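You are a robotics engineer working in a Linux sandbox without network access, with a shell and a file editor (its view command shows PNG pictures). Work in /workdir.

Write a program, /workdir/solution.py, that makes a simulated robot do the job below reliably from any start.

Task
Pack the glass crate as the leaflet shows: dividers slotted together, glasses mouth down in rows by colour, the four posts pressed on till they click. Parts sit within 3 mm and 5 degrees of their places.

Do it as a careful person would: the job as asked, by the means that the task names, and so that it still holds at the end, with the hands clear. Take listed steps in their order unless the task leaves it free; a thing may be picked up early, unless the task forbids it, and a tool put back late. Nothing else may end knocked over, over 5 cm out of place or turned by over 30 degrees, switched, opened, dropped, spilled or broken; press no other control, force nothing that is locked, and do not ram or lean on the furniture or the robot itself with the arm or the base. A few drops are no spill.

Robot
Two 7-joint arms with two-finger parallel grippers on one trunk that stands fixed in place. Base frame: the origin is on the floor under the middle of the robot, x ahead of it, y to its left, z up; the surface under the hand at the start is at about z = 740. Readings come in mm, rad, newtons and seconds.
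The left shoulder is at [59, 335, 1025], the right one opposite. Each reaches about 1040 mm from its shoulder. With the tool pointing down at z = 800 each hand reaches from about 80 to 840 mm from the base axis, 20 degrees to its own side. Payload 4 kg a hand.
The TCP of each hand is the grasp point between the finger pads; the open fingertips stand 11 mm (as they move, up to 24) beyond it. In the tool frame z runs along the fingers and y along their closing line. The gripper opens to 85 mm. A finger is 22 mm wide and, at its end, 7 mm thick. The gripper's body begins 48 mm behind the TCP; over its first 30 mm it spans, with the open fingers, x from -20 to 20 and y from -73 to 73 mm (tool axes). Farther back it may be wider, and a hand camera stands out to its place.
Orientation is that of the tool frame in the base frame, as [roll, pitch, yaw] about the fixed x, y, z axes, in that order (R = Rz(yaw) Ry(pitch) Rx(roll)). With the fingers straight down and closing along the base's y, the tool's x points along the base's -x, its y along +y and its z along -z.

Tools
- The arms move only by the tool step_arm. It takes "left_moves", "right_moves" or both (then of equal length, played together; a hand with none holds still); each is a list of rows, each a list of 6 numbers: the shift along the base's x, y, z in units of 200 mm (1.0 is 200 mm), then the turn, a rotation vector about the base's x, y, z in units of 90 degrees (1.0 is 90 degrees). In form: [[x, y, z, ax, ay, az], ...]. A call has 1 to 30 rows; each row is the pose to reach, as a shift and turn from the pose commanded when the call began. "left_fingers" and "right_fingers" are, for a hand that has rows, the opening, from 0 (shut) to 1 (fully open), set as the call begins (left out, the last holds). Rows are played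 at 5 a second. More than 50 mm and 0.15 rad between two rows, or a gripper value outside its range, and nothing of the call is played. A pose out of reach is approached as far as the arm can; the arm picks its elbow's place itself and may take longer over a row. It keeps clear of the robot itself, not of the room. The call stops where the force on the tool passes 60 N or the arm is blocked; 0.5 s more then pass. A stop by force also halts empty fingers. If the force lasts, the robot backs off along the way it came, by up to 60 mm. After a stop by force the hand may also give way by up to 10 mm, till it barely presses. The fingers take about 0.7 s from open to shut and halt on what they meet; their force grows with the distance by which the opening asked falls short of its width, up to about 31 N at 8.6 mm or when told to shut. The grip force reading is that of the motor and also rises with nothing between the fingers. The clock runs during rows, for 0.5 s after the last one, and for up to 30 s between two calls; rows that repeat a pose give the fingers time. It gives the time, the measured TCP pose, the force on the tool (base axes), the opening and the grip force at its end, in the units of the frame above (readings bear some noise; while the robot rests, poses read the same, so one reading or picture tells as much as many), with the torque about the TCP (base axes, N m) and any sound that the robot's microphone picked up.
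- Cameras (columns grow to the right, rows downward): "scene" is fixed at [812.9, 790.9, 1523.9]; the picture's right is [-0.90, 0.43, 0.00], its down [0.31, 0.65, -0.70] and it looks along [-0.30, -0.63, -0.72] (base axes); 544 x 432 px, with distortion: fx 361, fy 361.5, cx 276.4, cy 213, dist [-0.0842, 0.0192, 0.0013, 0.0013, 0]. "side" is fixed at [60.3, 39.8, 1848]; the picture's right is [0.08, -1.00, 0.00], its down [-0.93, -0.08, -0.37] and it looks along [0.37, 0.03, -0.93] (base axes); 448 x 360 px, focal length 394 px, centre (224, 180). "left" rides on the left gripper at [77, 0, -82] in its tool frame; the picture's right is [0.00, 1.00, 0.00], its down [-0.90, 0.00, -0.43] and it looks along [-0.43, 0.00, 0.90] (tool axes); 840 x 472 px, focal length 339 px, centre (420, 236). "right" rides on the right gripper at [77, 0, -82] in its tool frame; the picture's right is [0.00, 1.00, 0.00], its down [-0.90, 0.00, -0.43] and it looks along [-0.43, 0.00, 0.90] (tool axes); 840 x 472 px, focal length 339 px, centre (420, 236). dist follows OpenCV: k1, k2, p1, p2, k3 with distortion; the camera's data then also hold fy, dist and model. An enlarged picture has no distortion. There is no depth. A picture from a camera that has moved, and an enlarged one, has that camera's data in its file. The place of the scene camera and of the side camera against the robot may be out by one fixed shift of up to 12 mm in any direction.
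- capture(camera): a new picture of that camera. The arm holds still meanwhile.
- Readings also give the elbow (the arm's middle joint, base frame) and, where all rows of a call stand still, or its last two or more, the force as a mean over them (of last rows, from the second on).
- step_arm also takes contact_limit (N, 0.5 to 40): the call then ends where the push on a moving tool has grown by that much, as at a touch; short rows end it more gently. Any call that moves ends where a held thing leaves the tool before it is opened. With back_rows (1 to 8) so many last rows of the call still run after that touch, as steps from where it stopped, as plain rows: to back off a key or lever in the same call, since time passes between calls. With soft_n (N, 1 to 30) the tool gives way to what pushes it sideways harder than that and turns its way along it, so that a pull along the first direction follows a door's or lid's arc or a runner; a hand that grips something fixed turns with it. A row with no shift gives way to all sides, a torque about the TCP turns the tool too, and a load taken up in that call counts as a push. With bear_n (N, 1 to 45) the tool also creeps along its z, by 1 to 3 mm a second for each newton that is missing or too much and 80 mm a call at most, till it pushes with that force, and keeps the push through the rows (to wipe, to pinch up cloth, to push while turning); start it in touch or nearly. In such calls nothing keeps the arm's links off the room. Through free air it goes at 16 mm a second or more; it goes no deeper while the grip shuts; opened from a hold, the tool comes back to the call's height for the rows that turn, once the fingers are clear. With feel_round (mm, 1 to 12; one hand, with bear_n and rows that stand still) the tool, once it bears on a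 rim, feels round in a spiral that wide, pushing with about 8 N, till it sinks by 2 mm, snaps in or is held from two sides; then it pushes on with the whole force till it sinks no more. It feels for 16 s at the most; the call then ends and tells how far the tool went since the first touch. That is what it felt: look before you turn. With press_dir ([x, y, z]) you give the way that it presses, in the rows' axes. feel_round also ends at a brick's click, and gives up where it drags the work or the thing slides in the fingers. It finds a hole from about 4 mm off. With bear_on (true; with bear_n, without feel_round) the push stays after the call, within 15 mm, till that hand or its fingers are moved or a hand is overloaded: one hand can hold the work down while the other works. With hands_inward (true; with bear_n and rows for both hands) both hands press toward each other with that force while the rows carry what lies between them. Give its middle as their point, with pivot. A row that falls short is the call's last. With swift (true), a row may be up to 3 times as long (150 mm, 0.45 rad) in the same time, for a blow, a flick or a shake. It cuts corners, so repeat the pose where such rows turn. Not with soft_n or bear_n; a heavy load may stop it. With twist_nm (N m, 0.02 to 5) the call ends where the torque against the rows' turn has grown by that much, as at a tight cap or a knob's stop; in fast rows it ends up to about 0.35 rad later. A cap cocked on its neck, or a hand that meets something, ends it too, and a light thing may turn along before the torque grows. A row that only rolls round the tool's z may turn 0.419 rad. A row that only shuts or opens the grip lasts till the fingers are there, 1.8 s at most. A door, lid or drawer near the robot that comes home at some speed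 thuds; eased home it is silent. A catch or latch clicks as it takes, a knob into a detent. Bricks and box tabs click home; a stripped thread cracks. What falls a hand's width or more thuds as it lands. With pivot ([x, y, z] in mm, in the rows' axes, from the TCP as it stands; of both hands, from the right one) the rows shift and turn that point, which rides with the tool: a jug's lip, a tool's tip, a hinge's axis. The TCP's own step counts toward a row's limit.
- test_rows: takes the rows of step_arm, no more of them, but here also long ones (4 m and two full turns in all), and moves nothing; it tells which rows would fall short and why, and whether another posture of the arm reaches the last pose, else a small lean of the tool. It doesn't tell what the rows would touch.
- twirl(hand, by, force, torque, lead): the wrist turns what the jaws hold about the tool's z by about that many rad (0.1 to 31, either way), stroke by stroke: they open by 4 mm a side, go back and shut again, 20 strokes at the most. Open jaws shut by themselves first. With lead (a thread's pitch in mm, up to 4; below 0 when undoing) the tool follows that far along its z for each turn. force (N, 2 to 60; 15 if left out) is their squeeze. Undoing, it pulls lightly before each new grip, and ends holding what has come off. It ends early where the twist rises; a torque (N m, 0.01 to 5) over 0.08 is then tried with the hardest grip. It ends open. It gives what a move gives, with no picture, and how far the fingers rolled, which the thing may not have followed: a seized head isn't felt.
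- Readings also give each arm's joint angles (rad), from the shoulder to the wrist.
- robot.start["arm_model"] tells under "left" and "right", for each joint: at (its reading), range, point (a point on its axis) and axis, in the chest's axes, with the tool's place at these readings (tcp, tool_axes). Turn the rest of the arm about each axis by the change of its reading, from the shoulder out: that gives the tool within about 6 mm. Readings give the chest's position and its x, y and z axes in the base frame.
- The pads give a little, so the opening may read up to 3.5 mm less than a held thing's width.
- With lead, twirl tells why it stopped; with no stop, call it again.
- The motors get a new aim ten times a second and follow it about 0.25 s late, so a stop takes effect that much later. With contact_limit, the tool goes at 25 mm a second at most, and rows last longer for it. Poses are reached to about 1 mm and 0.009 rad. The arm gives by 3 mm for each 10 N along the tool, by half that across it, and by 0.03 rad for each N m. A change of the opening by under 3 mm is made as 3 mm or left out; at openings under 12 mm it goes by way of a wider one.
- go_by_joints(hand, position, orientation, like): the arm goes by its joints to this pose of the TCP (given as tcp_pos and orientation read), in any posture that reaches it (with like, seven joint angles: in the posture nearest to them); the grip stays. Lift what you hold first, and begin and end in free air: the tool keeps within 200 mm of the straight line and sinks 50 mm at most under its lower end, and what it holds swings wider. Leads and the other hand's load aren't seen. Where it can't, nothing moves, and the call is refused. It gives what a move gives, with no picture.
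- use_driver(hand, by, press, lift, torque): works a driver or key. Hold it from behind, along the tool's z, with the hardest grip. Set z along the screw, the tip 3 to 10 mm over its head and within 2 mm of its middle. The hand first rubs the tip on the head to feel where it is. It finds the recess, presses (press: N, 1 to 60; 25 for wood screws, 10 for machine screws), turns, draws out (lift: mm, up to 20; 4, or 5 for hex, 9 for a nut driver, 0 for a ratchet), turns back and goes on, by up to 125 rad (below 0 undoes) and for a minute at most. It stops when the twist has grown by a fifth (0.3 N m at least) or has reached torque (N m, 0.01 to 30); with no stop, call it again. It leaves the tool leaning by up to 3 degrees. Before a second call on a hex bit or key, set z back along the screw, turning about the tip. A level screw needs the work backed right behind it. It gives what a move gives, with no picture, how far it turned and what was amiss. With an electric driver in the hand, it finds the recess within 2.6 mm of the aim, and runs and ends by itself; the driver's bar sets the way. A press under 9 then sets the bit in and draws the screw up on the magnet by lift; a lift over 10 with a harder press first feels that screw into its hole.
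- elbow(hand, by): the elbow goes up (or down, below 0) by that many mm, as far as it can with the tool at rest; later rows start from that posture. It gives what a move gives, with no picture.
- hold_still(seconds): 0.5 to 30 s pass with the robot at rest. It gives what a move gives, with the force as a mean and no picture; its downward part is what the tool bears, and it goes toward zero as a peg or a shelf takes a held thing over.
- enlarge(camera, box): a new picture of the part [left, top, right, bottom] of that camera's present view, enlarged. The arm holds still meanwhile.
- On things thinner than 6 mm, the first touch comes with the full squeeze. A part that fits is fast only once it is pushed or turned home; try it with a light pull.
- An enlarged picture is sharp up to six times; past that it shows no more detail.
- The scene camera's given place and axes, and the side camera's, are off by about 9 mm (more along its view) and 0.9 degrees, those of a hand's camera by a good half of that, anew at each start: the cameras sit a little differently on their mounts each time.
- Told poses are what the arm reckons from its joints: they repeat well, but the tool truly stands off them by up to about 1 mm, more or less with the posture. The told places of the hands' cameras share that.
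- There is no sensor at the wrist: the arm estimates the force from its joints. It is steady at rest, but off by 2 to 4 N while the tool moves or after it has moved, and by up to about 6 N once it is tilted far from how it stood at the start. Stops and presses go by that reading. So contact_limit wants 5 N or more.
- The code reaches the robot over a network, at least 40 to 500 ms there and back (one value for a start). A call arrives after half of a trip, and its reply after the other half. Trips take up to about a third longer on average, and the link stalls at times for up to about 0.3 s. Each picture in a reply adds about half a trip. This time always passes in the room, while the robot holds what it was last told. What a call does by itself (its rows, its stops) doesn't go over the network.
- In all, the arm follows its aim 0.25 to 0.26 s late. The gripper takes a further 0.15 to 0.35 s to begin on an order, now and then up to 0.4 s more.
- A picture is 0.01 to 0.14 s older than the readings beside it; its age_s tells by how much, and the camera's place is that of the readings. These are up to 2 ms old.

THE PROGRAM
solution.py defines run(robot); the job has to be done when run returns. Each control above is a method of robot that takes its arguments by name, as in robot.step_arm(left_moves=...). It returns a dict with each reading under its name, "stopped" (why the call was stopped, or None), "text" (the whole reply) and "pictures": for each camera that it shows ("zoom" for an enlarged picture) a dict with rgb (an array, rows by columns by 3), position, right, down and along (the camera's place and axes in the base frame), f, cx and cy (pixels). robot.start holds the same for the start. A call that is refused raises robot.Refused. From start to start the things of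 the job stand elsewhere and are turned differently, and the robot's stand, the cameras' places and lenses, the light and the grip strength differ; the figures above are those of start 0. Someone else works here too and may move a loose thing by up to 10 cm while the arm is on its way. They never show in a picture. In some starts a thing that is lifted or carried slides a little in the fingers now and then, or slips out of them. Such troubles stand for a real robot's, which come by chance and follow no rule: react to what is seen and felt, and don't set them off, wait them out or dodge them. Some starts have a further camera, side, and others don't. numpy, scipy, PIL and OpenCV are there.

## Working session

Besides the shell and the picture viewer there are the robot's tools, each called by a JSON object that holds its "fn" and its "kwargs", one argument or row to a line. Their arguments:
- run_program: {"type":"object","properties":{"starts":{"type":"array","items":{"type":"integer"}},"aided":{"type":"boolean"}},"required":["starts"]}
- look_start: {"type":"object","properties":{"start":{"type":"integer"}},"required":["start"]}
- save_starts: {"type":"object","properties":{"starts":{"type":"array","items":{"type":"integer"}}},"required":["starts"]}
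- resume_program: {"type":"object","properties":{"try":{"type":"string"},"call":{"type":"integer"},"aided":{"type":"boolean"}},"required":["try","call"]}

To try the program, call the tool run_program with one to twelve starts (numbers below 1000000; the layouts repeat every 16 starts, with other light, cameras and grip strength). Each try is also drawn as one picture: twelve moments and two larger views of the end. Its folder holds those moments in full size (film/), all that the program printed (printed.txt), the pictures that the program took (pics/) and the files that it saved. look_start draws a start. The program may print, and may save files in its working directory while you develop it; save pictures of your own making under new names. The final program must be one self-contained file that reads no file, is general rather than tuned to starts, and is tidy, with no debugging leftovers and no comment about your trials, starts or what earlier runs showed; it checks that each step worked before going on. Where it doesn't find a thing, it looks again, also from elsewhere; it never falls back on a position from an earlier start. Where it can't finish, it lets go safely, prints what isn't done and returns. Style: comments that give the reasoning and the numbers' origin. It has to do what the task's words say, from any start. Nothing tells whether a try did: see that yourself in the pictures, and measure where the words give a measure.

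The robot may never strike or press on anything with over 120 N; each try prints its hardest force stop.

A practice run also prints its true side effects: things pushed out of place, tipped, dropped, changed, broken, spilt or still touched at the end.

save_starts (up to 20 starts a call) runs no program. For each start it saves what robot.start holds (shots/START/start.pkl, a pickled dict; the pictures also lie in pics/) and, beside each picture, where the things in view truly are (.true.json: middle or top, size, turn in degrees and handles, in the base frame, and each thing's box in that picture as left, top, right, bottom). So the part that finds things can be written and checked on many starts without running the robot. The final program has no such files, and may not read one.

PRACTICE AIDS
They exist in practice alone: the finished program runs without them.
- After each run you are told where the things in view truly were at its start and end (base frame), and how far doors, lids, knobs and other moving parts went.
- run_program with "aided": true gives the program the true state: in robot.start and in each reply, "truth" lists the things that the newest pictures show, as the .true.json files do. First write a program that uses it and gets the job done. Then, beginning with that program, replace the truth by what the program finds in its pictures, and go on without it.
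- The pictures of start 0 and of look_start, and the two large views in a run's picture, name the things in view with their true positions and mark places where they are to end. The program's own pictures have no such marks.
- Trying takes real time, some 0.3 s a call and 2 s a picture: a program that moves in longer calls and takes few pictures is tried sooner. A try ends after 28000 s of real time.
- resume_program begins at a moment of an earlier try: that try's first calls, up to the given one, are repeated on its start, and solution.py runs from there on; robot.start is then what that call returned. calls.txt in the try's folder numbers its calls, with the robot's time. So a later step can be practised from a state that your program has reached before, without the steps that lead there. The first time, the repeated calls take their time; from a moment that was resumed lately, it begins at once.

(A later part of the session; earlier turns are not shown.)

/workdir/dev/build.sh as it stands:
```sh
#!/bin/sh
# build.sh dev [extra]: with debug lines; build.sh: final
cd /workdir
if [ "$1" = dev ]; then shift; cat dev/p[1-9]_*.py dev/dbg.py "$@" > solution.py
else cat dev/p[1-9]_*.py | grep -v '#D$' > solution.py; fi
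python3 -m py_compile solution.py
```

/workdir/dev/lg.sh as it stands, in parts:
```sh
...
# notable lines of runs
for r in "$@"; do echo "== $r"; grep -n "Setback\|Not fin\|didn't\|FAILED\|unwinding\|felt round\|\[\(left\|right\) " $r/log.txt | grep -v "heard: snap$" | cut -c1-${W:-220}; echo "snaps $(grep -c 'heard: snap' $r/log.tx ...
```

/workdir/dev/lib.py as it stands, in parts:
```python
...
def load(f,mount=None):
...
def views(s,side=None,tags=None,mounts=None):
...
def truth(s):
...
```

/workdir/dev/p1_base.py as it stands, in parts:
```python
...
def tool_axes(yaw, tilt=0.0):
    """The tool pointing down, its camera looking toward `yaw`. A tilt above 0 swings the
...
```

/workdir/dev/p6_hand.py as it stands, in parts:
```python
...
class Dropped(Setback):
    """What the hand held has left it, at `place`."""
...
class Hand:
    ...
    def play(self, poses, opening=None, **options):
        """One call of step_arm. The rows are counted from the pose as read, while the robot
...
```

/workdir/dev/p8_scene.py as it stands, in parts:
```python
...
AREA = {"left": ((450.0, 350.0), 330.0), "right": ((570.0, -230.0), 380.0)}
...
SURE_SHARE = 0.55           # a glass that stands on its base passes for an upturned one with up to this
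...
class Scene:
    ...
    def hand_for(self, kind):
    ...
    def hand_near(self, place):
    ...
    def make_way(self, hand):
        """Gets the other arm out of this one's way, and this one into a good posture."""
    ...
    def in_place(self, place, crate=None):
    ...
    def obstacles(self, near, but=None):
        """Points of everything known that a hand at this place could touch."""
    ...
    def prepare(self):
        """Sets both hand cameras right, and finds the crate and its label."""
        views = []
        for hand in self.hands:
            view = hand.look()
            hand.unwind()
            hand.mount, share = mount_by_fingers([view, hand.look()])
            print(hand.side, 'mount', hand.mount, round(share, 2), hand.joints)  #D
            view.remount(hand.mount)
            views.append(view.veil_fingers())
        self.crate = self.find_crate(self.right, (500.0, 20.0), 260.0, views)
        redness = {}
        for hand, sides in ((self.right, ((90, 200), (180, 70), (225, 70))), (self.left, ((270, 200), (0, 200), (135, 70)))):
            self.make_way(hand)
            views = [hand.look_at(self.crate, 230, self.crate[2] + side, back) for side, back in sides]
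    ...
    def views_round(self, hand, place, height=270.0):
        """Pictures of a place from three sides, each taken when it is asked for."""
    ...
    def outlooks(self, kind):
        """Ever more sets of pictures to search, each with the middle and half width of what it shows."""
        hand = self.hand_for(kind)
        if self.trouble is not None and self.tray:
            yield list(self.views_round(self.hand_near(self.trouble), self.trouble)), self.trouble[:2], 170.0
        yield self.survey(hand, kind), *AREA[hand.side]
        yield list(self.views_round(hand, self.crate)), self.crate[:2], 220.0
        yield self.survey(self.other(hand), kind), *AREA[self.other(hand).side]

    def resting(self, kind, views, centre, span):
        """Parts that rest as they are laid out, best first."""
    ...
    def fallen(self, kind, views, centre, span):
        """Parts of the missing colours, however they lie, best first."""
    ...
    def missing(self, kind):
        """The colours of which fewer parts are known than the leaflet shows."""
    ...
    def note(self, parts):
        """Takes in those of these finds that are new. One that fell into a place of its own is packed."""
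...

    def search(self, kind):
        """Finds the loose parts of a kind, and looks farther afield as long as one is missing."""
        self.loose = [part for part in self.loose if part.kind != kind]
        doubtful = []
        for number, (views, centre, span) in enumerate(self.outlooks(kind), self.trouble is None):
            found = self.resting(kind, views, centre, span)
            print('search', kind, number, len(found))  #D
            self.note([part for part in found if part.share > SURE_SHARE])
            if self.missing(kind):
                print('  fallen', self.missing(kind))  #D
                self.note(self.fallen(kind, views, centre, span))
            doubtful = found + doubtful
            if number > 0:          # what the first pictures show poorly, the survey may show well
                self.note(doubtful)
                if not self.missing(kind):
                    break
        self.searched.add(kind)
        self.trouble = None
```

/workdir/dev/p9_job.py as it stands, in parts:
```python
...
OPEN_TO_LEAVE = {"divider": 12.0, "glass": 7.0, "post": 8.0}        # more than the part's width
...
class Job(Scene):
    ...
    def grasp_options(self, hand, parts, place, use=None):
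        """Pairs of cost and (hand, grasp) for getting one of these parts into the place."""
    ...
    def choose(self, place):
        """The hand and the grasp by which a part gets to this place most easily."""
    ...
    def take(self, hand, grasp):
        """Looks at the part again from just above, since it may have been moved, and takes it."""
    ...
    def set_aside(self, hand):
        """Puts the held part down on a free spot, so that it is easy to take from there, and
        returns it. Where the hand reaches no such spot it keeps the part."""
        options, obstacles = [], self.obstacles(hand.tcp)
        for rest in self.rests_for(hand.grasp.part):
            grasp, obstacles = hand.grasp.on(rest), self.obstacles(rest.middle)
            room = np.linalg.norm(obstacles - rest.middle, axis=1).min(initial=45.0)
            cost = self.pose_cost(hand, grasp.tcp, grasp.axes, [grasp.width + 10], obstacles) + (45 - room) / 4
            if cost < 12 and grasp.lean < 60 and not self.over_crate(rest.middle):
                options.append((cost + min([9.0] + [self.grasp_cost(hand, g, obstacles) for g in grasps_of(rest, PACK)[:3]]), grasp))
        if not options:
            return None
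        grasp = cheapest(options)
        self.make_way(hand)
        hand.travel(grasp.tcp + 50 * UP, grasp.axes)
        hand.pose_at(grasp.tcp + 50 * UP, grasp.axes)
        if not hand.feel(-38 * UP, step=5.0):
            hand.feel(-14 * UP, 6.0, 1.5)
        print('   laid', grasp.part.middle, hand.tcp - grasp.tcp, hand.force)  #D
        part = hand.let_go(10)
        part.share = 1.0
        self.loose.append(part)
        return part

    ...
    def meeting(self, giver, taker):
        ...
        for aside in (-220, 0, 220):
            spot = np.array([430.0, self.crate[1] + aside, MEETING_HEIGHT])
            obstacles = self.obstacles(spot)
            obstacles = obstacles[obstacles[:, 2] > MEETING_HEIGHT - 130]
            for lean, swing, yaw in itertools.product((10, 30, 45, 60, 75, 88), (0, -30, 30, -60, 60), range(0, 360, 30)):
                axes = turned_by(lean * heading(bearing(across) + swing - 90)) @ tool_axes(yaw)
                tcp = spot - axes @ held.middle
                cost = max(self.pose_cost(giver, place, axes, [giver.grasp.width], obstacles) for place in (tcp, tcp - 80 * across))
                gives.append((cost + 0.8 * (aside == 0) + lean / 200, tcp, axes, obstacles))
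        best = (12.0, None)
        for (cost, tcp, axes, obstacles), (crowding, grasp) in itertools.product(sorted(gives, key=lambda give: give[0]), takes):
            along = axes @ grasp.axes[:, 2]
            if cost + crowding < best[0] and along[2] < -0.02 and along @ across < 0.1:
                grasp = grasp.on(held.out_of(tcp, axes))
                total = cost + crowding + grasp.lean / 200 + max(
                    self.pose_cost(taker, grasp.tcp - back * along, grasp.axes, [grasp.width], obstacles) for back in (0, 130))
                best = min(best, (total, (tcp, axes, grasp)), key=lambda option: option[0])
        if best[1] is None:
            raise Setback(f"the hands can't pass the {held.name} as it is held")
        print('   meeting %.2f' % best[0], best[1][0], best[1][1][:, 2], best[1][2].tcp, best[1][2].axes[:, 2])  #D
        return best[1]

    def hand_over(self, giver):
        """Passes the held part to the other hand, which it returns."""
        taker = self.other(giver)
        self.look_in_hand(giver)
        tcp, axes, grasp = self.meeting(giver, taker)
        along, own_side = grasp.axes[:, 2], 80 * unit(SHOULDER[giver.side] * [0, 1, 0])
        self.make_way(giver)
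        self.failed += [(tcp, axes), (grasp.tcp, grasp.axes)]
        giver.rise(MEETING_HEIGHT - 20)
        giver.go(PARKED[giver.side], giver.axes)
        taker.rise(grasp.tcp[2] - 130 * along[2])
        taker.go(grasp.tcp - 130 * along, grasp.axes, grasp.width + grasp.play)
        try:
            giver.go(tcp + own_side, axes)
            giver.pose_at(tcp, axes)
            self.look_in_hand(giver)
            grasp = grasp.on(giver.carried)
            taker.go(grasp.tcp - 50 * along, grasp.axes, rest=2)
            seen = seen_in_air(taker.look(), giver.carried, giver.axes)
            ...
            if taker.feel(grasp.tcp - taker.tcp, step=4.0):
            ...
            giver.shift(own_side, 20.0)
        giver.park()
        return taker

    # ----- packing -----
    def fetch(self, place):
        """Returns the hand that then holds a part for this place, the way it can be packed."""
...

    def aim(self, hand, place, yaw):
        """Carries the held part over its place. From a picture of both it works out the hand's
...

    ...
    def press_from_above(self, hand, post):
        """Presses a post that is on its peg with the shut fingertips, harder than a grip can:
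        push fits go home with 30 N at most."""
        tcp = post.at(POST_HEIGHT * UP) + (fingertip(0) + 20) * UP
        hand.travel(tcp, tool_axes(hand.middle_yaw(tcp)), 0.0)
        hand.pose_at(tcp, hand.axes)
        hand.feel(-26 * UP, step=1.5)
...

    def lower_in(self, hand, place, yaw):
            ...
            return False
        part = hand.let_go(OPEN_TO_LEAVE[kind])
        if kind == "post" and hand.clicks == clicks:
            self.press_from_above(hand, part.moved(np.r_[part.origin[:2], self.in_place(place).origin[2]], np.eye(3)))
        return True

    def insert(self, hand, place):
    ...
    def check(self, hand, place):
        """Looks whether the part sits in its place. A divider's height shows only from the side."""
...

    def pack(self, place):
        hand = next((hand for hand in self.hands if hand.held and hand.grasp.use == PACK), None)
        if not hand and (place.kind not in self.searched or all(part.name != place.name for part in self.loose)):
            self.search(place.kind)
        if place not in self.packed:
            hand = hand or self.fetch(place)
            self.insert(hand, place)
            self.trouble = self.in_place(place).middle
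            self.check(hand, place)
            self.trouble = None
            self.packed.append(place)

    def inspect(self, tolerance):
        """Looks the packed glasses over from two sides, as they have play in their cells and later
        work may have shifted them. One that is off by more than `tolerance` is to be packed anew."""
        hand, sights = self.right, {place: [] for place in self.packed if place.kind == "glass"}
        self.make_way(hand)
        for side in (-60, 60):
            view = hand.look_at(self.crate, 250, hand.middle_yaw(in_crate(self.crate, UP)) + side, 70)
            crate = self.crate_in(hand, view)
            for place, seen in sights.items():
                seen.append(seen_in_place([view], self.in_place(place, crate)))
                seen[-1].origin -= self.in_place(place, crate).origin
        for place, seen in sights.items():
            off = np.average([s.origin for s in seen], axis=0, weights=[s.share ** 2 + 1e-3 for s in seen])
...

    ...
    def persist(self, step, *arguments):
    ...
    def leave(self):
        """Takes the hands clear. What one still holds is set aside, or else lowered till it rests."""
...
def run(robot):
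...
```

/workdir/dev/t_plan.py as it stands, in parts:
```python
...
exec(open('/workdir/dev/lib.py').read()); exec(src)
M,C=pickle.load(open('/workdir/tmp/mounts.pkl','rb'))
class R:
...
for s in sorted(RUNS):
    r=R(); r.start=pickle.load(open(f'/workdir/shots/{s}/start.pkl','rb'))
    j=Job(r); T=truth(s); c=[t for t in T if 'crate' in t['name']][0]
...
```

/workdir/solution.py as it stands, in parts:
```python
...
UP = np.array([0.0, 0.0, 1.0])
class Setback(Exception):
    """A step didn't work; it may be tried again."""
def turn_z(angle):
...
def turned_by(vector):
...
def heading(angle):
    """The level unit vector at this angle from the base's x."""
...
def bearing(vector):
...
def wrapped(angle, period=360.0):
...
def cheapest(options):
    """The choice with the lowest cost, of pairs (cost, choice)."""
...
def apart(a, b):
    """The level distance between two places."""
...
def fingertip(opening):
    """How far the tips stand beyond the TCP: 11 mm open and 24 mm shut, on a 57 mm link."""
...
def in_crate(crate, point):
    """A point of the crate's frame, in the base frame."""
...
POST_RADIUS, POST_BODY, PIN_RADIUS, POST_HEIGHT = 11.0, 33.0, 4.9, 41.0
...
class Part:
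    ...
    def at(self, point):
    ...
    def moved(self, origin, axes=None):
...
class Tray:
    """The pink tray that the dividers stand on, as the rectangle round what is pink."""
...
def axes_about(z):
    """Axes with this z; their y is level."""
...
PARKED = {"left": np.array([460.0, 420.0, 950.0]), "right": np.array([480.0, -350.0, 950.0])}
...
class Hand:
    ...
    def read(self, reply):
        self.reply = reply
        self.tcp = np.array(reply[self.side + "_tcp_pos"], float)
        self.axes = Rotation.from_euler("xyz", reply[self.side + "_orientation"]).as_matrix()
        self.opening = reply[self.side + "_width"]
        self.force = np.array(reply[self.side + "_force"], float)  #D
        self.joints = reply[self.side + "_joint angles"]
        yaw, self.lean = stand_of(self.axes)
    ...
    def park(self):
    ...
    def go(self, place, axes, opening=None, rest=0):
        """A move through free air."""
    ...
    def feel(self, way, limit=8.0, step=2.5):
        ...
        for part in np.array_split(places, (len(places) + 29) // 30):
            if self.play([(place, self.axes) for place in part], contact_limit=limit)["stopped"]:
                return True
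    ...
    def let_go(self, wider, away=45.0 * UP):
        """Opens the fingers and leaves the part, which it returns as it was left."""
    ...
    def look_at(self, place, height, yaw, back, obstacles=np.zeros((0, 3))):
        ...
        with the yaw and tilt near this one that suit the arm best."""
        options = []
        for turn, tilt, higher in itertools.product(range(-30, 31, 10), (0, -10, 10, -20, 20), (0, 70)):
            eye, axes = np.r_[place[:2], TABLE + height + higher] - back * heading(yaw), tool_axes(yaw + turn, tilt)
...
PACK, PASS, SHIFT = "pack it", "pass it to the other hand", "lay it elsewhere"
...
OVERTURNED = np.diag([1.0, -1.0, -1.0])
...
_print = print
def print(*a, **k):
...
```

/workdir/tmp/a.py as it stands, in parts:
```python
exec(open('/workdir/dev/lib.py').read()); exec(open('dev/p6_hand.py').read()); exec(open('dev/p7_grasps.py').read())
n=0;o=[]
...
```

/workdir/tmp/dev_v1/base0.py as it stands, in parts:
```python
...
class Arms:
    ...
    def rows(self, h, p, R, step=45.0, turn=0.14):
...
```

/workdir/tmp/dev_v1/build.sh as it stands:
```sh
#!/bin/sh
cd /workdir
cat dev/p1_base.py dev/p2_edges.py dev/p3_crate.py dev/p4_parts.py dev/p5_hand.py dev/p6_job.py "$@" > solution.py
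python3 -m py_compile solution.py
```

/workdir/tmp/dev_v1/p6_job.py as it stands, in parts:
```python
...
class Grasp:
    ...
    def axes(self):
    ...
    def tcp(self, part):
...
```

```bash
cd /workdir && python3 - <<'E'
p='dev/p8_scene.py'; s=open(p).read()
s=s.replace('''        hand = self.hand_for(kind)
        if self.trouble is not None and self.tray:
            yield list(self.views_round(self.hand_near(self.trouble), self.trouble)), self.trouble[:2], 170.0
''','''        hand = self.hand_for(kind)
''')
old=s[s.index('    def search(self, kind):'):]
new='''    def sift(self, kind, views, centre, span):
        """Notes the parts that these pictures show well, and returns those that they show poorly."""
        found = self.resting(kind, views, centre, span)
        print('sift', kind, np.round(centre), len(found))  #D
        self.note([part for part in found if part.share > SURE_SHARE])
        if self.missing(kind):
            print('  fallen', self.missing(kind))  #D
            self.note(self.fallen(kind, views, centre, span))
        return [part for part in found if part.share <= SURE_SHARE]

    def search(self, kind):
        """Finds the loose parts of a kind, and looks farther afield as long as one is missing."""
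        self.loose = [part for part in self.loose if part.kind != kind]
        if self.trouble is not None:
            place, self.trouble = self.trouble, None
            self.sift(kind, list(self.views_round(self.hand_near(place), place)), place[:2], 170.0)
        for outlook in self.outlooks(kind):
            self.note(self.sift(kind, *outlook))
            if not self.missing(kind):
                break
        self.searched.add(kind)


'''
s=s.replace(old,new)
open(p,'w').write(s)

p='dev/p9_job.py'; s=open(p).read()
s=s.replace('''        options, obstacles = [], self.obstacles(hand.tcp)
''','''        options = []
''')
s=s.replace('''        giver.go(PARKED[giver.side], giver.axes)
''','''        giver.park()
''')
old=s[s.index('    def fetch(self, place):'):s.index('    def aim(self')]
new='''    def regrasp(self, hand, place):
        """Returns the hand that holds this one's part, once it is held the way it can be packed."""
        if hand.grasp.use == PASS:
            return self.hand_over(hand)
        if hand.grasp.use == SHIFT:
            laid = self.set_aside(hand)
            options = self.grasp_options(hand, [laid], place, PACK) if laid else []
            if not options:
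                raise Setback(f"there is no room to lay the {place.name}")
            self.take(*cheapest(options))
        return hand

'''
s=s.replace(old,new)
old=s[s.index('    def pack(self, place):'):s.index('    def inspect(self')]
new='''    def pack(self, place):
        hand = next((hand for hand in self.hands if hand.held), None)
        if not hand and (place.kind not in self.searched or all(part.name != place.name for part in self.loose)):
            self.search(place.kind)
        if place in self.packed:
            return
        target, clicks = self.in_place(place), self.left.clicks + self.right.clicks
        on_peg = [part for part in self.loose if part.kind == "post" == place.kind and apart(part.middle, target.middle) < 6]
        if on_peg and not hand:
            hand = self.left
            self.loose.remove(on_peg[0])
            self.press_from_above(hand, target)
        else:
            if not hand:
                hand, grasp = self.choose(place)
                self.take(hand, grasp)
            hand = self.regrasp(hand, place)
            self.insert(hand, place)
        if place.kind != "post" or self.left.clicks + self.right.clicks == clicks:
            self.check(hand, place)
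        self.trouble = None
        self.packed.append(place)

'''
s=s.replace(old,new)
s=s.replace('''        tcp = post.at(POST_HEIGHT * UP) + (fingertip(0) + 20) * UP
        hand.travel''','''        tcp = post.at(POST_HEIGHT * UP) + (fingertip(0) + 20) * UP
        self.make_way(hand)
        hand.travel''')
s=s.replace('''        part = hand.let_go(OPEN_TO_LEAVE[kind])
        if kind == "post" and hand.clicks == clicks:
            self.press_from_above(hand, part.moved(np.r_[part.origin[:2], self.in_place(place).origin[2]], np.eye(3)))
''','''        self.trouble = hand.tcp         # until the part has been seen in its place
        hand.let_go(OPEN_TO_LEAVE[kind])
        if kind == "post" and hand.clicks == clicks:
            self.press_from_above(hand, self.in_place(place))
''')
open(p,'w').write(s)
E
cat > dev/mock.py <<'E'
# smoke test: a robot that does as told, with stored pictures.  mock.py seed failprob [stray]
import sys,pickle,glob,os,copy
os.makedirs('/workdir/tmp/mock',exist_ok=True); os.chdir('/workdir/tmp/mock')
exec(open('/workdir/dev/lib.py').read())
M,C=pickle.load(open('/workdir/tmp/mounts.pkl','rb')); s=3
VL=views(s,'left',('survey',),M); VR=views(s,'right',('survey',),M); T=truth(s)
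exec(open('/workdir/solution.py').read())
c=[t for t in T if 'crate' in t['name']][0]; CR=np.array([*c['centre'][:2],wrapped(c['yaw'],90),740.])
fit_crate=lambda v,g,span=6:(g.copy(),0.9); search_crate=lambda *a:CR.copy(); mount_by_crate=lambda v,m,c:(m,c,.9)
mount_by_fingers=lambda v:(np.zeros(6),.9); fit_peg=lambda v,c,k:(in_crate(c,k),.9)
label_redness=lambda v,c:40.*(abs(c[2]-CR[2]-270)<1)
rng=np.random.default_rng(int(sys.argv[1]) if sys.argv[1:] else 0); P=float(sys.argv[2]) if sys.argv[2:] else 0
TR=Tray(VL,*AREA['left']); Tray=lambda *a:TR
ALL={'glass':find_glasses(VR,*AREA['right']),'post':find_posts(VL,*AREA['left'],TR.floor_at),'divider':find_dividers(VL,TR.origin,190,bearing(TR.axes[:,1])+np.arange(-4.,4.1),TR.floor_at)}
if sys.argv[3:]:
    d=ALL['divider'][0]; d.axes=d.axes@turn_z(rng.uniform(-8,8))@turned_by([90,0,0]); d.origin+=[0,0,2]
    g=ALL['glass'][0]; g.axes=OVERTURNED; g.origin[2]+=66
    g=ALL['glass'][1]; g.axes=axes_about(heading(rng.uniform(0,360))); g.origin=g.origin+25*UP-33*g.axes[:,2]
def _f(k):
    def f(*a,**kw):
        out=[]
        for p in ALL[k]:
            if not any(np.linalg.norm(v.middle-p.middle)<15 for v in JOB.vacated): q=p.moved(p.origin); q.share=p.share; out.append(q)
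        return out
    return f
find_glasses,find_dividers,find_posts=_f('glass'),_f('divider'),_f('post')
find_fallen_round=find_fallen_dividers=lambda *a:[]
def _wrap(f):
    def g(view,part,*a):
        f(view,part,*a); p=part.moved(part.origin); p.share=.9; return p
    return g
seen_closely,seen_in_hand,seen_in_place,seen_in_air=map(_wrap,(seen_closely,seen_in_hand,seen_in_place,seen_in_air))
_init=Job.__init__
def _i(self,robot):
    global JOB; JOB=self; _init(self,robot)
Job.__init__=_i
class R:
    class Refused(Exception): pass
    def __init__(self):
        self.start=pickle.load(open(f'/workdir/shots/{s}/start.pkl','rb')); self.r=dict(self.start); self.n=0
    def reply(self,**k):
        self.n+=1; self.r['time_s']=round(time.process_time(),1); return {**self.r,'text':'','stopped':None,**k}
    def capture(self,camera): return self.reply()
    def go_by_joints(self,hand,position,orientation,like):
        self.r[hand+'_tcp_pos']=position; self.r[hand+'_orientation']=orientation; self.r[hand+'_joint angles']=like; return self.reply()
    def step_arm(self,**k):
        h='left' if 'left_moves' in k else 'right'; rows=np.array(k[h+'_moves']); assert 1<=len(rows)<=30
        full=np.r_[np.zeros((1,6)),rows]; Rr=Rotation.from_rotvec(full[:,3:]*90,degrees=True)
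        assert np.linalg.norm(np.diff(full[:,:3],axis=0),axis=1).max()*200<=50 and (Rr[1:]*Rr[:-1].inv()).magnitude().max()<=.15
        self.r[h+'_tcp_pos']=list(self.r[h+'_tcp_pos']+rows[-1,:3]*200)
        self.r[h+'_orientation']=list((Rr[-1]*Rotation.from_euler('xyz',self.r[h+'_orientation'])).as_euler('xyz'))
        if h+'_fingers' in k:
            f=sys._getframe()
            while f and 'grasp' not in f.f_locals: f=f.f_back
            self.r[h+'_width']=k[h+'_fingers']*85 or (f.f_locals['grasp'].width if f else 0)
        if rng.random()<P/3: self.r[h+'_width']=0.
        if rng.random()<P: return self.reply(stopped='blocked')
        return self.reply(text='heard: snap' if k.get('contact_limit',0)>15 and rng.random()>10*P else '')
r=R(); run(r); _print=__builtins__.print; _print('calls',r.n,time.process_time())
E
sh dev/build.sh dev && python3 dev/mock.py 0 0 stray && grep -n "chose\|meeting\|Setback\|packed\|Giving\|laid" tmp/mock/log.txt | cut -c1-200
```

```text
calls 501 46.540102905
12:chose white divider [496. 344. 766.] left pack it yaw -95 lean 0 w 4+20 cost 0.48 [14.  0. 21.] t 5.3
22:chose white divider [568. 339. 750.] left pass it to the other hand yaw -92 lean 0 w 36+12 cost 40.56 [72. -5. 18.] t 6.5
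26:   meeting 0.81 [468.68 169.19 977.54] [-0.15 -0.09 -0.98] [399.89 228.78 964.7 ] [ 0.85  0.49 -0.17]
37:chose black divider [605. 334. 766.] left pack it yaw -95 lean 0 w 4+20 cost 0.91 [14.  0. 21.] t 9.7
47:chose black divider [659. 330. 766.] left pack it yaw -95 lean 0 w 4+20 cost 0.92 [14.  0. 21.] t 12.1
67:chose green glass [ 428. -208.  781.] right pack it yaw -165 lean 10 w 46+18 cost 0.60 [ 0.  0. 42.] t 13.4
77:chose green glass [ 533. -381.  781.] right pack it yaw 180 lean 0 w 46+18 cost 0.28 [ 0.  0. 42.] t 15.1
87:chose green glass [ 747. -127.  773.] right pack it yaw -165 lean 20 w 46+18 cost 1.37 [ 0.  0. 42.] t 16.8
97:chose orange glass [ 528. -205.  781.] right pack it yaw -165 lean 0 w 46+18 cost 0.46 [ 0.  0. 42.] t 18.3
107:chose orange glass [ 432. -384.  781.] right pack it yaw 180 lean 0 w 46+18 cost 0.19 [ 0.  0. 42.] t 20.1
117:chose orange glass [ 627. -203.  773.] right pass it to the other hand yaw -83 lean 0 w 52+16 cost 3.41 [10  0 22] t 21.8
121:   meeting 2.66 [420.68 224.62 949.37] [ 0.87  0.5  -0.03] [430.92 230.53 990.35] [-0.03 -0.02 -1.  ]
132:chose blue glass [ 659. -346.  781.] right pack it yaw 180 lean 0 w 46+18 cost 0.83 [ 0.  0. 42.] t 25.8
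142:chose blue glass [ 419. -303.  781.] right pack it yaw 180 lean 0 w 46+18 cost 0.30 [ 0.  0. 42.] t 28.8
152:chose blue glass [ 530. -293.  781.] right pass it to the other hand yaw 180 lean 0 w 53+14 cost 3.16 [ 0.  0. 24.] t 30.2
156:   meeting 1.06 [430.   200.83 961.02] [ 0.    1.   -0.03] [422.94 259.13 960.88] [ 0.33 -0.94 -0.06]
183:chose red post [440. 352. 759.] left pack it yaw -85 lean 35 w 22+10 cost 1.28 [ 1  0 20] t 36.9
194:chose red post [410. 446. 759.] left lay it elsewhere yaw -160 lean 0 w 22+10 cost 2.98 [4 0 8] t 37.7
197:   laid [514.67 341.49 759.01] [ 0.  0. -2.] [0. 0. 0.]
208:chose red post [413. 310. 759.] left lay it elsewhere yaw 136 lean 0 w 41+10 cost 3.42 [ 4.  6. 20.] t 39.4
211:   laid [514.67 341.49 759.  ] [ 0.  0. -2.] [0. 0. 0.]
222:chose red post [438. 294. 759.] left lay it elsewhere yaw -172 lean 0 w 22+10 cost 3.01 [2. 0. 8.] t 41.0
225:   laid [474.79 344.55 759.01] [ 0.  0. -2.] [0. 0. 0.]
247:The crate is packed.
```

```bash
cd /workdir && python3 - <<'E'
p='dev/p9_job.py'; s=open(p).read()
s=s.replace("gives.append((cost + 0.8 * (aside == 0) + lean / 200, tcp, axes, obstacles))","gives.append((cost + 0.8 * (aside == 0) + lean / 200 + axes[0, 2] ** 2, tcp, axes, obstacles))")
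s=s.replace("total = cost + crowding + grasp.lean / 200 + max(","total = cost + crowding + grasp.lean / 200 + along[0] ** 2 + max(")
open(p,'w').write(s)
E
cat > dev/exp7.py <<'E'

# deliberate drops: (kind, n-th take of that kind) -> (tilt, swing)
_DROPS = {('divider', 0): (0, 45), ('divider', 4): (8, 30), ('glass', 0): (-35, 70), ('glass', 2): (30, 90), ('post', 0): (0, 30)}
_COUNT = {}
_take = Job.take
_rng = None
def _take2(self, hand, grasp):
    global _rng
    _rng = _rng or np.random.default_rng(int(self.crate[0] * 100))
    _take(self, hand, grasp)
    kind = grasp.part.kind
    n = _COUNT[kind] = _COUNT.get(kind, -1) + 1
    if (kind, n) in _DROPS and grasp.use == PACK:
        tilt, swing = _DROPS[kind, n]
        spot = hand.tcp + _rng.uniform(0, 0.45) * np.r_[self.crate[:2] - hand.tcp[:2], 0]
        hand.go(spot, tool_axes(hand.yaw + _rng.uniform(-15, 15), tilt))
        part, hand.held = hand.held, None
        way = swing * heading(_rng.uniform(0, 360))
        hand.play([(hand.tcp + s * way, hand.axes) for s in np.linspace(0.15, 1, 7)], 85)
        print('DROP', part.name, hand.tcp)
        raise Dropped(part, hand.tcp)
Job.take = _take2
_leaflet = leaflet
def _do(self):
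    self.persist(self.prepare)
    for place in self.places[:7] + self.places[13:14]:
        try:
            self.persist(self.pack, place)
        except Setback as s:
            print('Giving up on', place.name, s)
            self.leave()
    self.persist(self.inspect, 9)
Job.do = _do
E
sh dev/build.sh dev dev/exp7.py
cat > dev/lg.sh <<'E'
#!/bin/sh
# notable lines of runs
for r in "$@"; do echo "== $r"; grep -n "Setback\|Giving\|packed\|didn't\|unwinding\|felt round\|pressed top\|DROP\|meeting\|in air\|pass it\|\[\(left\|right\) $X" $r/log.txt | grep -v "heard: snap$" | cut -c1-${W:-220}; echo "snaps $(grep -c 'heard: snap' $r/log.txt)"; done
E
```

```text
(no output)
```

{"fn": "run_program", "kwargs": {
  "starts": [0,1,2,3],
  "aided": true
}}

```text
start 0: the program ran to its end; ended at 1238 s after 535 calls; force stops 0; side effects: none; picture: runs/014_start0/film.png
truly, at the start (base frame, mm): glass crate middle [470.0, 57.0, 768.0], turned 2.0 degrees; white divider middle [473.0, 340.0, 766.0], turned -94.0 degrees; black divider middle [583.0, 332.0, 766.0], turned -94.0 degrees; white divider middle [418.0, 344.0, 766.0], turned -94.0 degrees; black divider middle [528.0, 336.0, 766.0], turned -94.0 degrees; green glass middle [337.0, -124.0, 781.0], turned -113.0 degrees; green glass middle [440.0, -313.0, 781.0], turned -90.0 degrees; green glass middle [690.0, -284.0, 773.0], turned -149.0 degrees; orange glass middle [340.0, -313.0, 781.0], turned -90.0 degrees; orange glass middle [440.0, -137.0, 781.0], turned -90.0 degrees; orange glass middle [540.0, -137.0, 781.0], turned -90.0 degrees; blue glass middle [340.0, -225.0, 781.0], turned -90.0 degrees; blue glass middle [440.0, -225.0, 781.0], turned -90.0 degrees; blue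 glass middle [509.0, -321.0, 781.0], turned -94.0 degrees; stacking post middle [392.0, 432.0, 759.0], turned 108.0 degrees; stacking post middle [374.0, 356.0, 759.0], turned -83.0 degrees
truly, at the end (base frame, mm): glass crate middle [470.0, 57.0, 768.0], turned 2.0 degrees; white divider middle [438.0, 56.0, 765.0], turned 92.0 degrees; black divider middle [469.0, 89.0, 765.0], turned 2.0 degrees; white divider middle [503.0, 58.0, 765.0], turned 92.0 degrees; black divider middle [472.0, 25.0, 765.0], turned -178.0 degrees; green glass middle [31.0, -221.0, 70.0], turned -73.0 degrees; green glass middle [468.0, 121.0, 780.0], turned 137.0 degrees; green glass middle [404.0, 119.0, 780.0], turned -13.0 degrees; orange glass middle [340.0, -313.0, 781.0], turned -90.0 degrees; orange glass middle [440.0, -137.0, 781.0], turned -90.0 degrees; orange glass middle [540.0, -137.0, 781.0], turned -90.0 degrees; blue glass middle [340.0, -225.0, 781.0], turned -90.0 degrees; blue glass middle [440.0, -225.0, 781.0], turned -90.0 degrees; blue glass middle [509.0, -321.0, 781.0], turned -94.0 degrees; stacking post middle [401.0, 428.0, 759.0], turned -5.0 degrees; stacking post middle [389.0, 300.0, 759.0], turned -151.0 degrees

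start 1: the program ran to its end; ended at 1002 s after 429 calls; force stops 0; side effects: none; picture: runs/014_start1/film.png
truly, at the start (base frame, mm): glass crate middle [413.0, -106.0, 768.0], turned -91.0 degrees; white divider middle [418.0, 232.0, 766.0], turned -83.0 degrees; black divider middle [527.0, 246.0, 766.0], turned -83.0 degrees; white divider middle [364.0, 225.0, 766.0], turned -83.0 degrees; black divider middle [473.0, 239.0, 766.0], turned -83.0 degrees; green glass middle [263.0, -292.0, 781.0], turned -90.0 degrees; green glass middle [363.0, -469.0, 781.0], turned -90.0 degrees; green glass middle [492.0, -382.0, 781.0], turned -5.0 degrees; orange glass middle [263.0, -468.0, 781.0], turned -90.0 degrees; orange glass middle [379.0, -277.0, 781.0], turned 106.0 degrees; orange glass middle [589.0, -272.0, 773.0], turned 3.0 degrees; blue glass middle [263.0, -380.0, 781.0], turned -90.0 degrees; blue glass middle [363.0, -381.0, 781.0], turned -90.0 degrees; blue glass middle [463.0, -469.0, 781.0], turned -90.0 degrees; stacking post middle [316.0, 333.0, 759.0], turned -112.0 degrees; stacking post middle [266.0, 278.0, 759.0], turned 98.0 degrees
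truly, at the end (base frame, mm): glass crate middle [415.0, -103.0, 768.0], turned -90.0 degrees; white divider middle [415.0, -71.0, 765.0], turned 0.0 degrees; black divider middle [447.0, -104.0, 765.0], turned -90.0 degrees; white divider middle [415.0, -136.0, 765.0], turned 0.0 degrees; black divider middle [382.0, -104.0, 765.0], turned -90.0 degrees; green glass middle [477.0, -103.0, 780.0], turned 149.0 degrees; green glass middle [480.0, -167.0, 780.0], turned -47.0 degrees; green glass middle [478.0, -39.0, 780.0], turned 25.0 degrees; orange glass middle [263.0, -468.0, 781.0], turned -90.0 degrees; orange glass middle [379.0, -277.0, 781.0], turned 106.0 degrees; orange glass middle [589.0, -272.0, 773.0], turned 3.0 degrees; blue glass middle [263.0, -380.0, 781.0], turned -90.0 degrees; blue glass middle [363.0, -381.0, 781.0], turned -90.0 degrees; blue glass middle [463.0, -469.0, 781.0], turned -90.0 degrees; stacking post middle [316.0, 333.0, 759.0], turned -112.0 degrees; stacking post middle [389.0, 176.0, 759.0], turned -72.0 degrees

start 2: the program ran to its end; ended at 1480 s after 648 calls; force stops 0; side effects: none; picture: runs/014_start2/film.png
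truly, at the start (base frame, mm): glass crate middle [538.0, 66.0, 768.0], turned -8.0 degrees; white divider middle [560.0, 364.0, 766.0], turned -87.0 degrees; black divider middle [669.0, 370.0, 766.0], turned -87.0 degrees; white divider middle [505.0, 361.0, 766.0], turned -87.0 degrees; black divider middle [614.0, 367.0, 766.0], turned -87.0 degrees; green glass middle [411.0, -143.0, 781.0], turned -179.0 degrees; green glass middle [610.0, -389.0, 773.0], turned 170.0 degrees; green glass middle [640.0, -225.0, 781.0], turned -90.0 degrees; orange glass middle [439.0, -387.0, 773.0], turned 131.0 degrees; orange glass middle [540.0, -137.0, 781.0], turned -90.0 degrees; orange glass middle [640.0, -137.0, 781.0], turned -90.0 degrees; blue glass middle [452.0, -251.0, 781.0], turned -91.0 degrees; blue glass middle [565.0, -228.0, 781.0], turned 23.0 degrees; blue glass middle [863.0, -226.0, 773.0], turned -130.0 degrees; stacking post middle [347.0, 515.0, 751.0], turned 134.0 degrees; stacking post middle [409.0, 348.0, 759.0], turned 110.0 degrees
truly, at the end (base frame, mm): glass crate middle [537.0, 66.0, 768.0], turned -8.0 degrees; white divider middle [569.0, 62.0, 765.0], turned -98.0 degrees; black divider middle [542.0, 98.0, 765.0], turned 172.0 degrees; white divider middle [506.0, 70.0, 765.0], turned -98.0 degrees; black divider middle [533.0, 34.0, 765.0], turned 172.0 degrees; green glass middle [482.0, 138.0, 780.0], turned -93.0 degrees; green glass middle [546.0, 129.0, 780.0], turned -157.0 degrees; green glass middle [593.0, -187.0, 773.0], turned -139.0 degrees; orange glass middle [439.0, -387.0, 773.0], turned 131.0 degrees; orange glass middle [539.0, -137.0, 781.0], turned -90.0 degrees; orange glass middle [640.0, -137.0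, 781.0], turned -90.0 degrees; blue glass middle [452.0, -251.0, 781.0], turned -91.0 degrees; blue glass middle [565.0, -228.0, 781.0], turned 23.0 degrees; blue glass middle [863.0, -226.0, 773.0], turned -130.0 degrees; stacking post middle [485.0, 451.0, 759.0], turned 151.0 degrees; stacking post middle [405.0, 348.0, 759.0], turned -159.0 degrees

start 3: the program ran to its end; ended at 823 s after 380 calls; force stops 0; side effects: none; picture: runs/014_start3/film.png
truly, at the start (base frame, mm): glass crate middle [517.0, 10.0, 768.0], turned -89.0 degrees; white divider middle [550.0, 339.0, 766.0], turned -95.0 degrees; black divider middle [660.0, 330.0, 766.0], turned -95.0 degrees; white divider middle [496.0, 344.0, 766.0], turned -95.0 degrees; black divider middle [605.0, 335.0, 766.0], turned -95.0 degrees; green glass middle [428.0, -208.0, 781.0], turned -88.0 degrees; green glass middle [533.0, -381.0, 781.0], turned -88.0 degrees; green glass middle [748.0, -127.0, 773.0], turned -103.0 degrees; orange glass middle [433.0, -384.0, 781.0], turned -88.0 degrees; orange glass middle [528.0, -205.0, 781.0], turned -88.0 degrees; orange glass middle [628.0, -202.0, 781.0], turned -88.0 degrees; blue glass middle [419.0, -303.0, 781.0], turned 54.0 degrees; blue glass middle [530.0, -293.0, 781.0], turned -88.0 degrees; blue glass middle [660.0, -347.0, 781.0], turned 56.0 degrees; stacking post middle [407.0, 445.0, 759.0], turned -70.0 degrees; stacking post middle [439.0, 356.0, 759.0], turned 6.0 degrees
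truly, at the end (base frame, mm): glass crate middle [517.0, 10.0, 768.0], turned -90.0 degrees; white divider middle [517.0, 43.0, 765.0], turned -179.0 degrees; black divider middle [549.0, 11.0, 765.0], turned 90.0 degrees; white divider middle [517.0, -22.0, 765.0], turned -180.0 degrees; black divider middle [485.0, 10.0, 765.0], turned 90.0 degrees; green glass middle [581.0, 10.0, 780.0], turned -74.0 degrees; green glass middle [580.0, 75.0, 780.0], turned -43.0 degrees; green glass middle [582.0, -54.0, 780.0], turned -58.0 degrees; orange glass middle [433.0, -384.0, 781.0], turned -88.0 degrees; orange glass middle [528.0, -205.0, 781.0], turned -88.0 degrees; orange glass middle [628.0, -202.0, 781.0], turned -88.0 degrees; blue glass middle [419.0, -303.0, 781.0], turned 54.0 degrees; blue glass middle [530.0, -293.0, 781.0], turned -88.0 degrees; blue glass middle [660.0, -347.0, 781.0], turned 56.0 degrees; stacking post middle [407.0, 445.0, 759.0], turned -70.0 degrees; stacking post middle [410.0, 115.0, 808.0], turned -78.0 degrees
```

```bash
cd /workdir && W=170 sh dev/lg.sh runs/014_*
```

```text
== runs/014_start0
15:DROP white divider [417.6 381.5 866.1]
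16:Setback: the white divider slipped out of the fingers.
35:chose white divider [436. 341. 757.] left pass it to the other hand yaw -95 lean 0 w 34+12 cost 3.43 [-44.  11.  23.] t 190.8
39:   meeting 1.07 [474.37 290.25 967.18] [ 0.   -0.87 -0.5 ] [416.03 255.47 975.77] [-0.    0.81 -0.58]
41:   in air [-0.31  0.33  0.59] 0.6040890032014689 0.8
63:DROP black divider [532.5 219.9 866.5]
64:Setback: the black divider slipped out of the fingers.
93:DROP green glass [ 494.8 -150.1  899. ]
94:Setback: the green glass slipped out of the fingers.
95:unwinding right [1.351, 0.508, 0.929, 2.196, -0.033, 0.147, -0.702]
121:      [right 582] heard: thud
122:DROP green glass [ 336.3 -159.2  900. ]
123:Setback: the green glass slipped out of the fingers.
124:      [right 585] heard: thud
140:chose green glass [ 564. -238.  771.] right pass it to the other hand yaw -149 lean 7 w 52+16 cost 3.32 [10  0 22] t 637.0
144:   meeting 2.98 [429.77 267.24 949.6 ] [ 0.    1.   -0.03] [430.24 276.79 990.36] [-0.01  0.01 -1.  ]
146:   in air [-0.21  0.69  0.96] 0.4032772416217761 0.9
167:Setback: no green glass was found that can be taken.
180:Setback: no green glass was found that can be taken.
193:Setback: no green glass was found that can be taken.
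206:Setback: no green glass was found that can be taken.
219:Setback: no green glass was found that can be taken.
232:Setback: no green glass was found that can be taken.
233:Giving up on green glass a step failed 6 times over
242:      [left 1136] heard: thud
243:DROP red post [383.8 401.3 900.1]
244:Setback: the red post slipped out of the fingers.
266:Not packed: green glass, orange glass, orange glass, orange glass, blue glass, blue glass, blue glass, red post, red post, red post
snaps 1
== runs/014_start1
15:DROP white divider [362.1 216.  866. ]
16:Setback: the white divider slipped out of the fingers.
35:chose white divider [361. 193. 756.] left pass it to the other hand yaw 76 lean 0 w 35+12 cost 3.46 [ 44. -11.  13.] t 196.5
40:   meeting 2.72 [ 440.6  -281.54  966.98] [ 0.75 -0.43 -0.5 ] [ 426.23 -339.57  986.99] [-0.12  0.06 -0.99]
42:   in air [ 0.04  1.76 -0.12] 0.36423770368700287 0.84
64:DROP black divider [454.5  92.1 865.4]
65:Setback: the black divider slipped out of the fingers.
94:      [right 497] heard: thud
95:DROP green glass [ 466.3 -215.6  900. ]
96:Setback: the green glass slipped out of the fingers.
97:unwinding right [0.752, 0.257, 0.44, 2.424, -0.312, -0.113, 0.07]
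122:Setback: the green glass isn't where it was.
137:DROP green glass [ 412.2 -236.9  899.1]
138:Setback: the green glass slipped out of the fingers.
160:chose green glass [ 468. -237.  781.] right pass it to the other hand yaw -143 lean 12 w 52+16 cost 3.71 [10  0 14] t 744.9
164:   meeting 0.79 [420.15  85.06 955.37] [ 0.    0.87 -0.5 ] [434.53 144.23 967.44] [-0.05 -0.97 -0.23]
166:   in air [-0.5  -1.78 -0.9 ] 1.7350430938146228 0.87
183:      [left 870] heard: thud
184:DROP red post [281.5 290.8 899.3]
185:Setback: the red post slipped out of the fingers.
199:      [left 947] left hand out of reach, approached as far as the arm can: row 13 (row 13: the arm would meet the robot's body; short by 4.0 mm and 0.0 rad)
201:      [left 948] left hand out of reach, approached as far as the arm can: row 4 (row 4: the arm would meet the robot's body; short by 4.0 mm and 0.0 rad)
203:      [left 950] left hand out of reach, approached as far as the arm can: row 4 (row 4: the arm would meet the robot's body; short by 4.0 mm and 0.0 rad)
206:unwinding left [1.609, 0.689, -0.04, 2.248, 1.365, 1.005, -2.906]
208:   pressed top [ -0.    -0.3  -19.08] [-1.5  0.8 -0.7]
214:Not packed: orange glass, orange glass, orange glass, blue glass, blue glass, blue glass, red post, red post, red post
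snaps 1
== runs/014_start2
14:Setback: the white divider isn't where it was.
24:DROP white divider [584.3 315.9 865.9]
25:Setback: the white divider slipped out of the fingers.
44:chose white divider [570. 327. 758.] left pass it to the other hand yaw 116 lean 0 w 35+12 cost 3.39 [-44. -11.  13.] t 237.7
48:   meeting 1.56 [386.42 294.1  973.16] [ 0.   -0.5  -0.87] [444.03 269.76 981.49] [-0.    0.61 -0.79]
50:   in air [ 0.37 -0.95 -0.57] 0.5272274852681816 0.89
72:      [left 385] stopped in row 4 (left hand): the held thing left the tool; the commanded pose is now the measured one
73:Setback: the black divider slipped out of the fingers.
80:DROP black divider [633.8 314.7 865.5]
81:Setback: the black divider slipped out of the fingers.
97:The black divider didn't go in.
103:The black divider didn't go in.
109:The black divider didn't go in.
110:Setback: the black divider wouldn't go in.
122:The black divider didn't go in.
128:The black divider didn't go in.
134:The black divider didn't go in.
135:Setback: the black divider wouldn't go in.
163:DROP green glass [446.8 -81.5 900. ]
164:Setback: the green glass slipped out of the fingers.
165:unwinding right [0.958, 0.316, 0.386, 2.323, 0.129, -0.079, -0.314]
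181:Setback: the green glass isn't where it was.
208:DROP green glass [555.4 -82.7 900.7]
209:Setback: the green glass slipped out of the fingers.
231:chose green glass [ 593. -187.  772.] right pass it to the other hand yaw 142 lean 13 w 52+16 cost 31.10 [10  0 14] t 1047.4
233:Setback: the green glass isn't where it was.
244:chose green glass [ 593. -188.  772.] right pass it to the other hand yaw -38 lean 13 w 52+16 cost 35.29 [10  0 14] t 1092.6
246:Setback: the fingers met something on their way to the green glass.
257:chose green glass [ 593. -188.  772.] right pass it to the other hand yaw 142 lean 13 w 52+16 cost 36.81 [10  0 14] t 1146.7
259:Setback: the green glass isn't where it was.
270:chose green glass [ 593. -188.  771.] right pass it to the other hand yaw -38 lean 13 w 52+16 cost 43.37 [10  0 14] t 1192.0
272:Setback: the fingers met something on their way to the green glass.
283:chose green glass [ 593. -188.  770.] right pass it to the other hand yaw 142 lean 12 w 52+16 cost 47.48 [10  0 14] t 1251.3
285:Setback: the fingers met something on their way to the green glass.
296:chose green glass [ 593. -188.  771.] right pass it to the other hand yaw -37 lean 13 w 52+16 cost 46.45 [10  0 14] t 1301.7
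298:Setback: the green glass isn't where it was.
299:Giving up on green glass a step failed 6 times over
310:      [left 1378] heard: thud
311:DROP red post [388.1 475.1 899.3]
312:Setback: the red post slipped out of the fingers.
335:Not packed: green glass, orange glass, orange glass, orange glass, blue glass, blue glass, blue glass, red post, red post, red post
snaps 1
== runs/014_start3
15:DROP white divider [453.3 325.9 865.9]
16:Setback: the white divider slipped out of the fingers.
56:DROP black divider [654.1 357.5 865.7]
57:Setback: the black divider slipped out of the fingers.
63:chose black divider [639. 320. 759.] left pass it to the other hand yaw -90 lean 4 w 36+12 cost 3.53 [44.  7. 19.] t 322.8
67:   meeting 1.61 [ 385.31 -193.54  969.93] [ 0.   -0.87 -0.5 ] [ 444.03 -226.38  981.23] [-0.    0.62 -0.79]
69:   in air [-1.18 -2.58  0.2 ] 0.3737837266179567 0.88
91:      [right 461] right hand out of reach, approached as far as the arm can: row 4 (row 4: joint 4 at its end (1 is at the shoulder); short by 8.0 mm and 0.0 rad) / he
92:DROP green glass [ 413.3 -193.3  900.6]
93:Setback: the green glass slipped out of the fingers.
94:unwinding right [1.478, 0.284, 1.079, 2.529, 0.192, -0.094, -0.606]
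120:DROP green glass [511.   -8.2 899. ]
121:Setback: the green glass slipped out of the fingers.
161:      [left 726] heard: thud
162:DROP red post [486.2 275.8 899.8]
163:Setback: the red post slipped out of the fingers.
186:Not packed: orange glass, orange glass, orange glass, blue glass, blue glass, blue glass, red post, red post, red post
snaps 1
```

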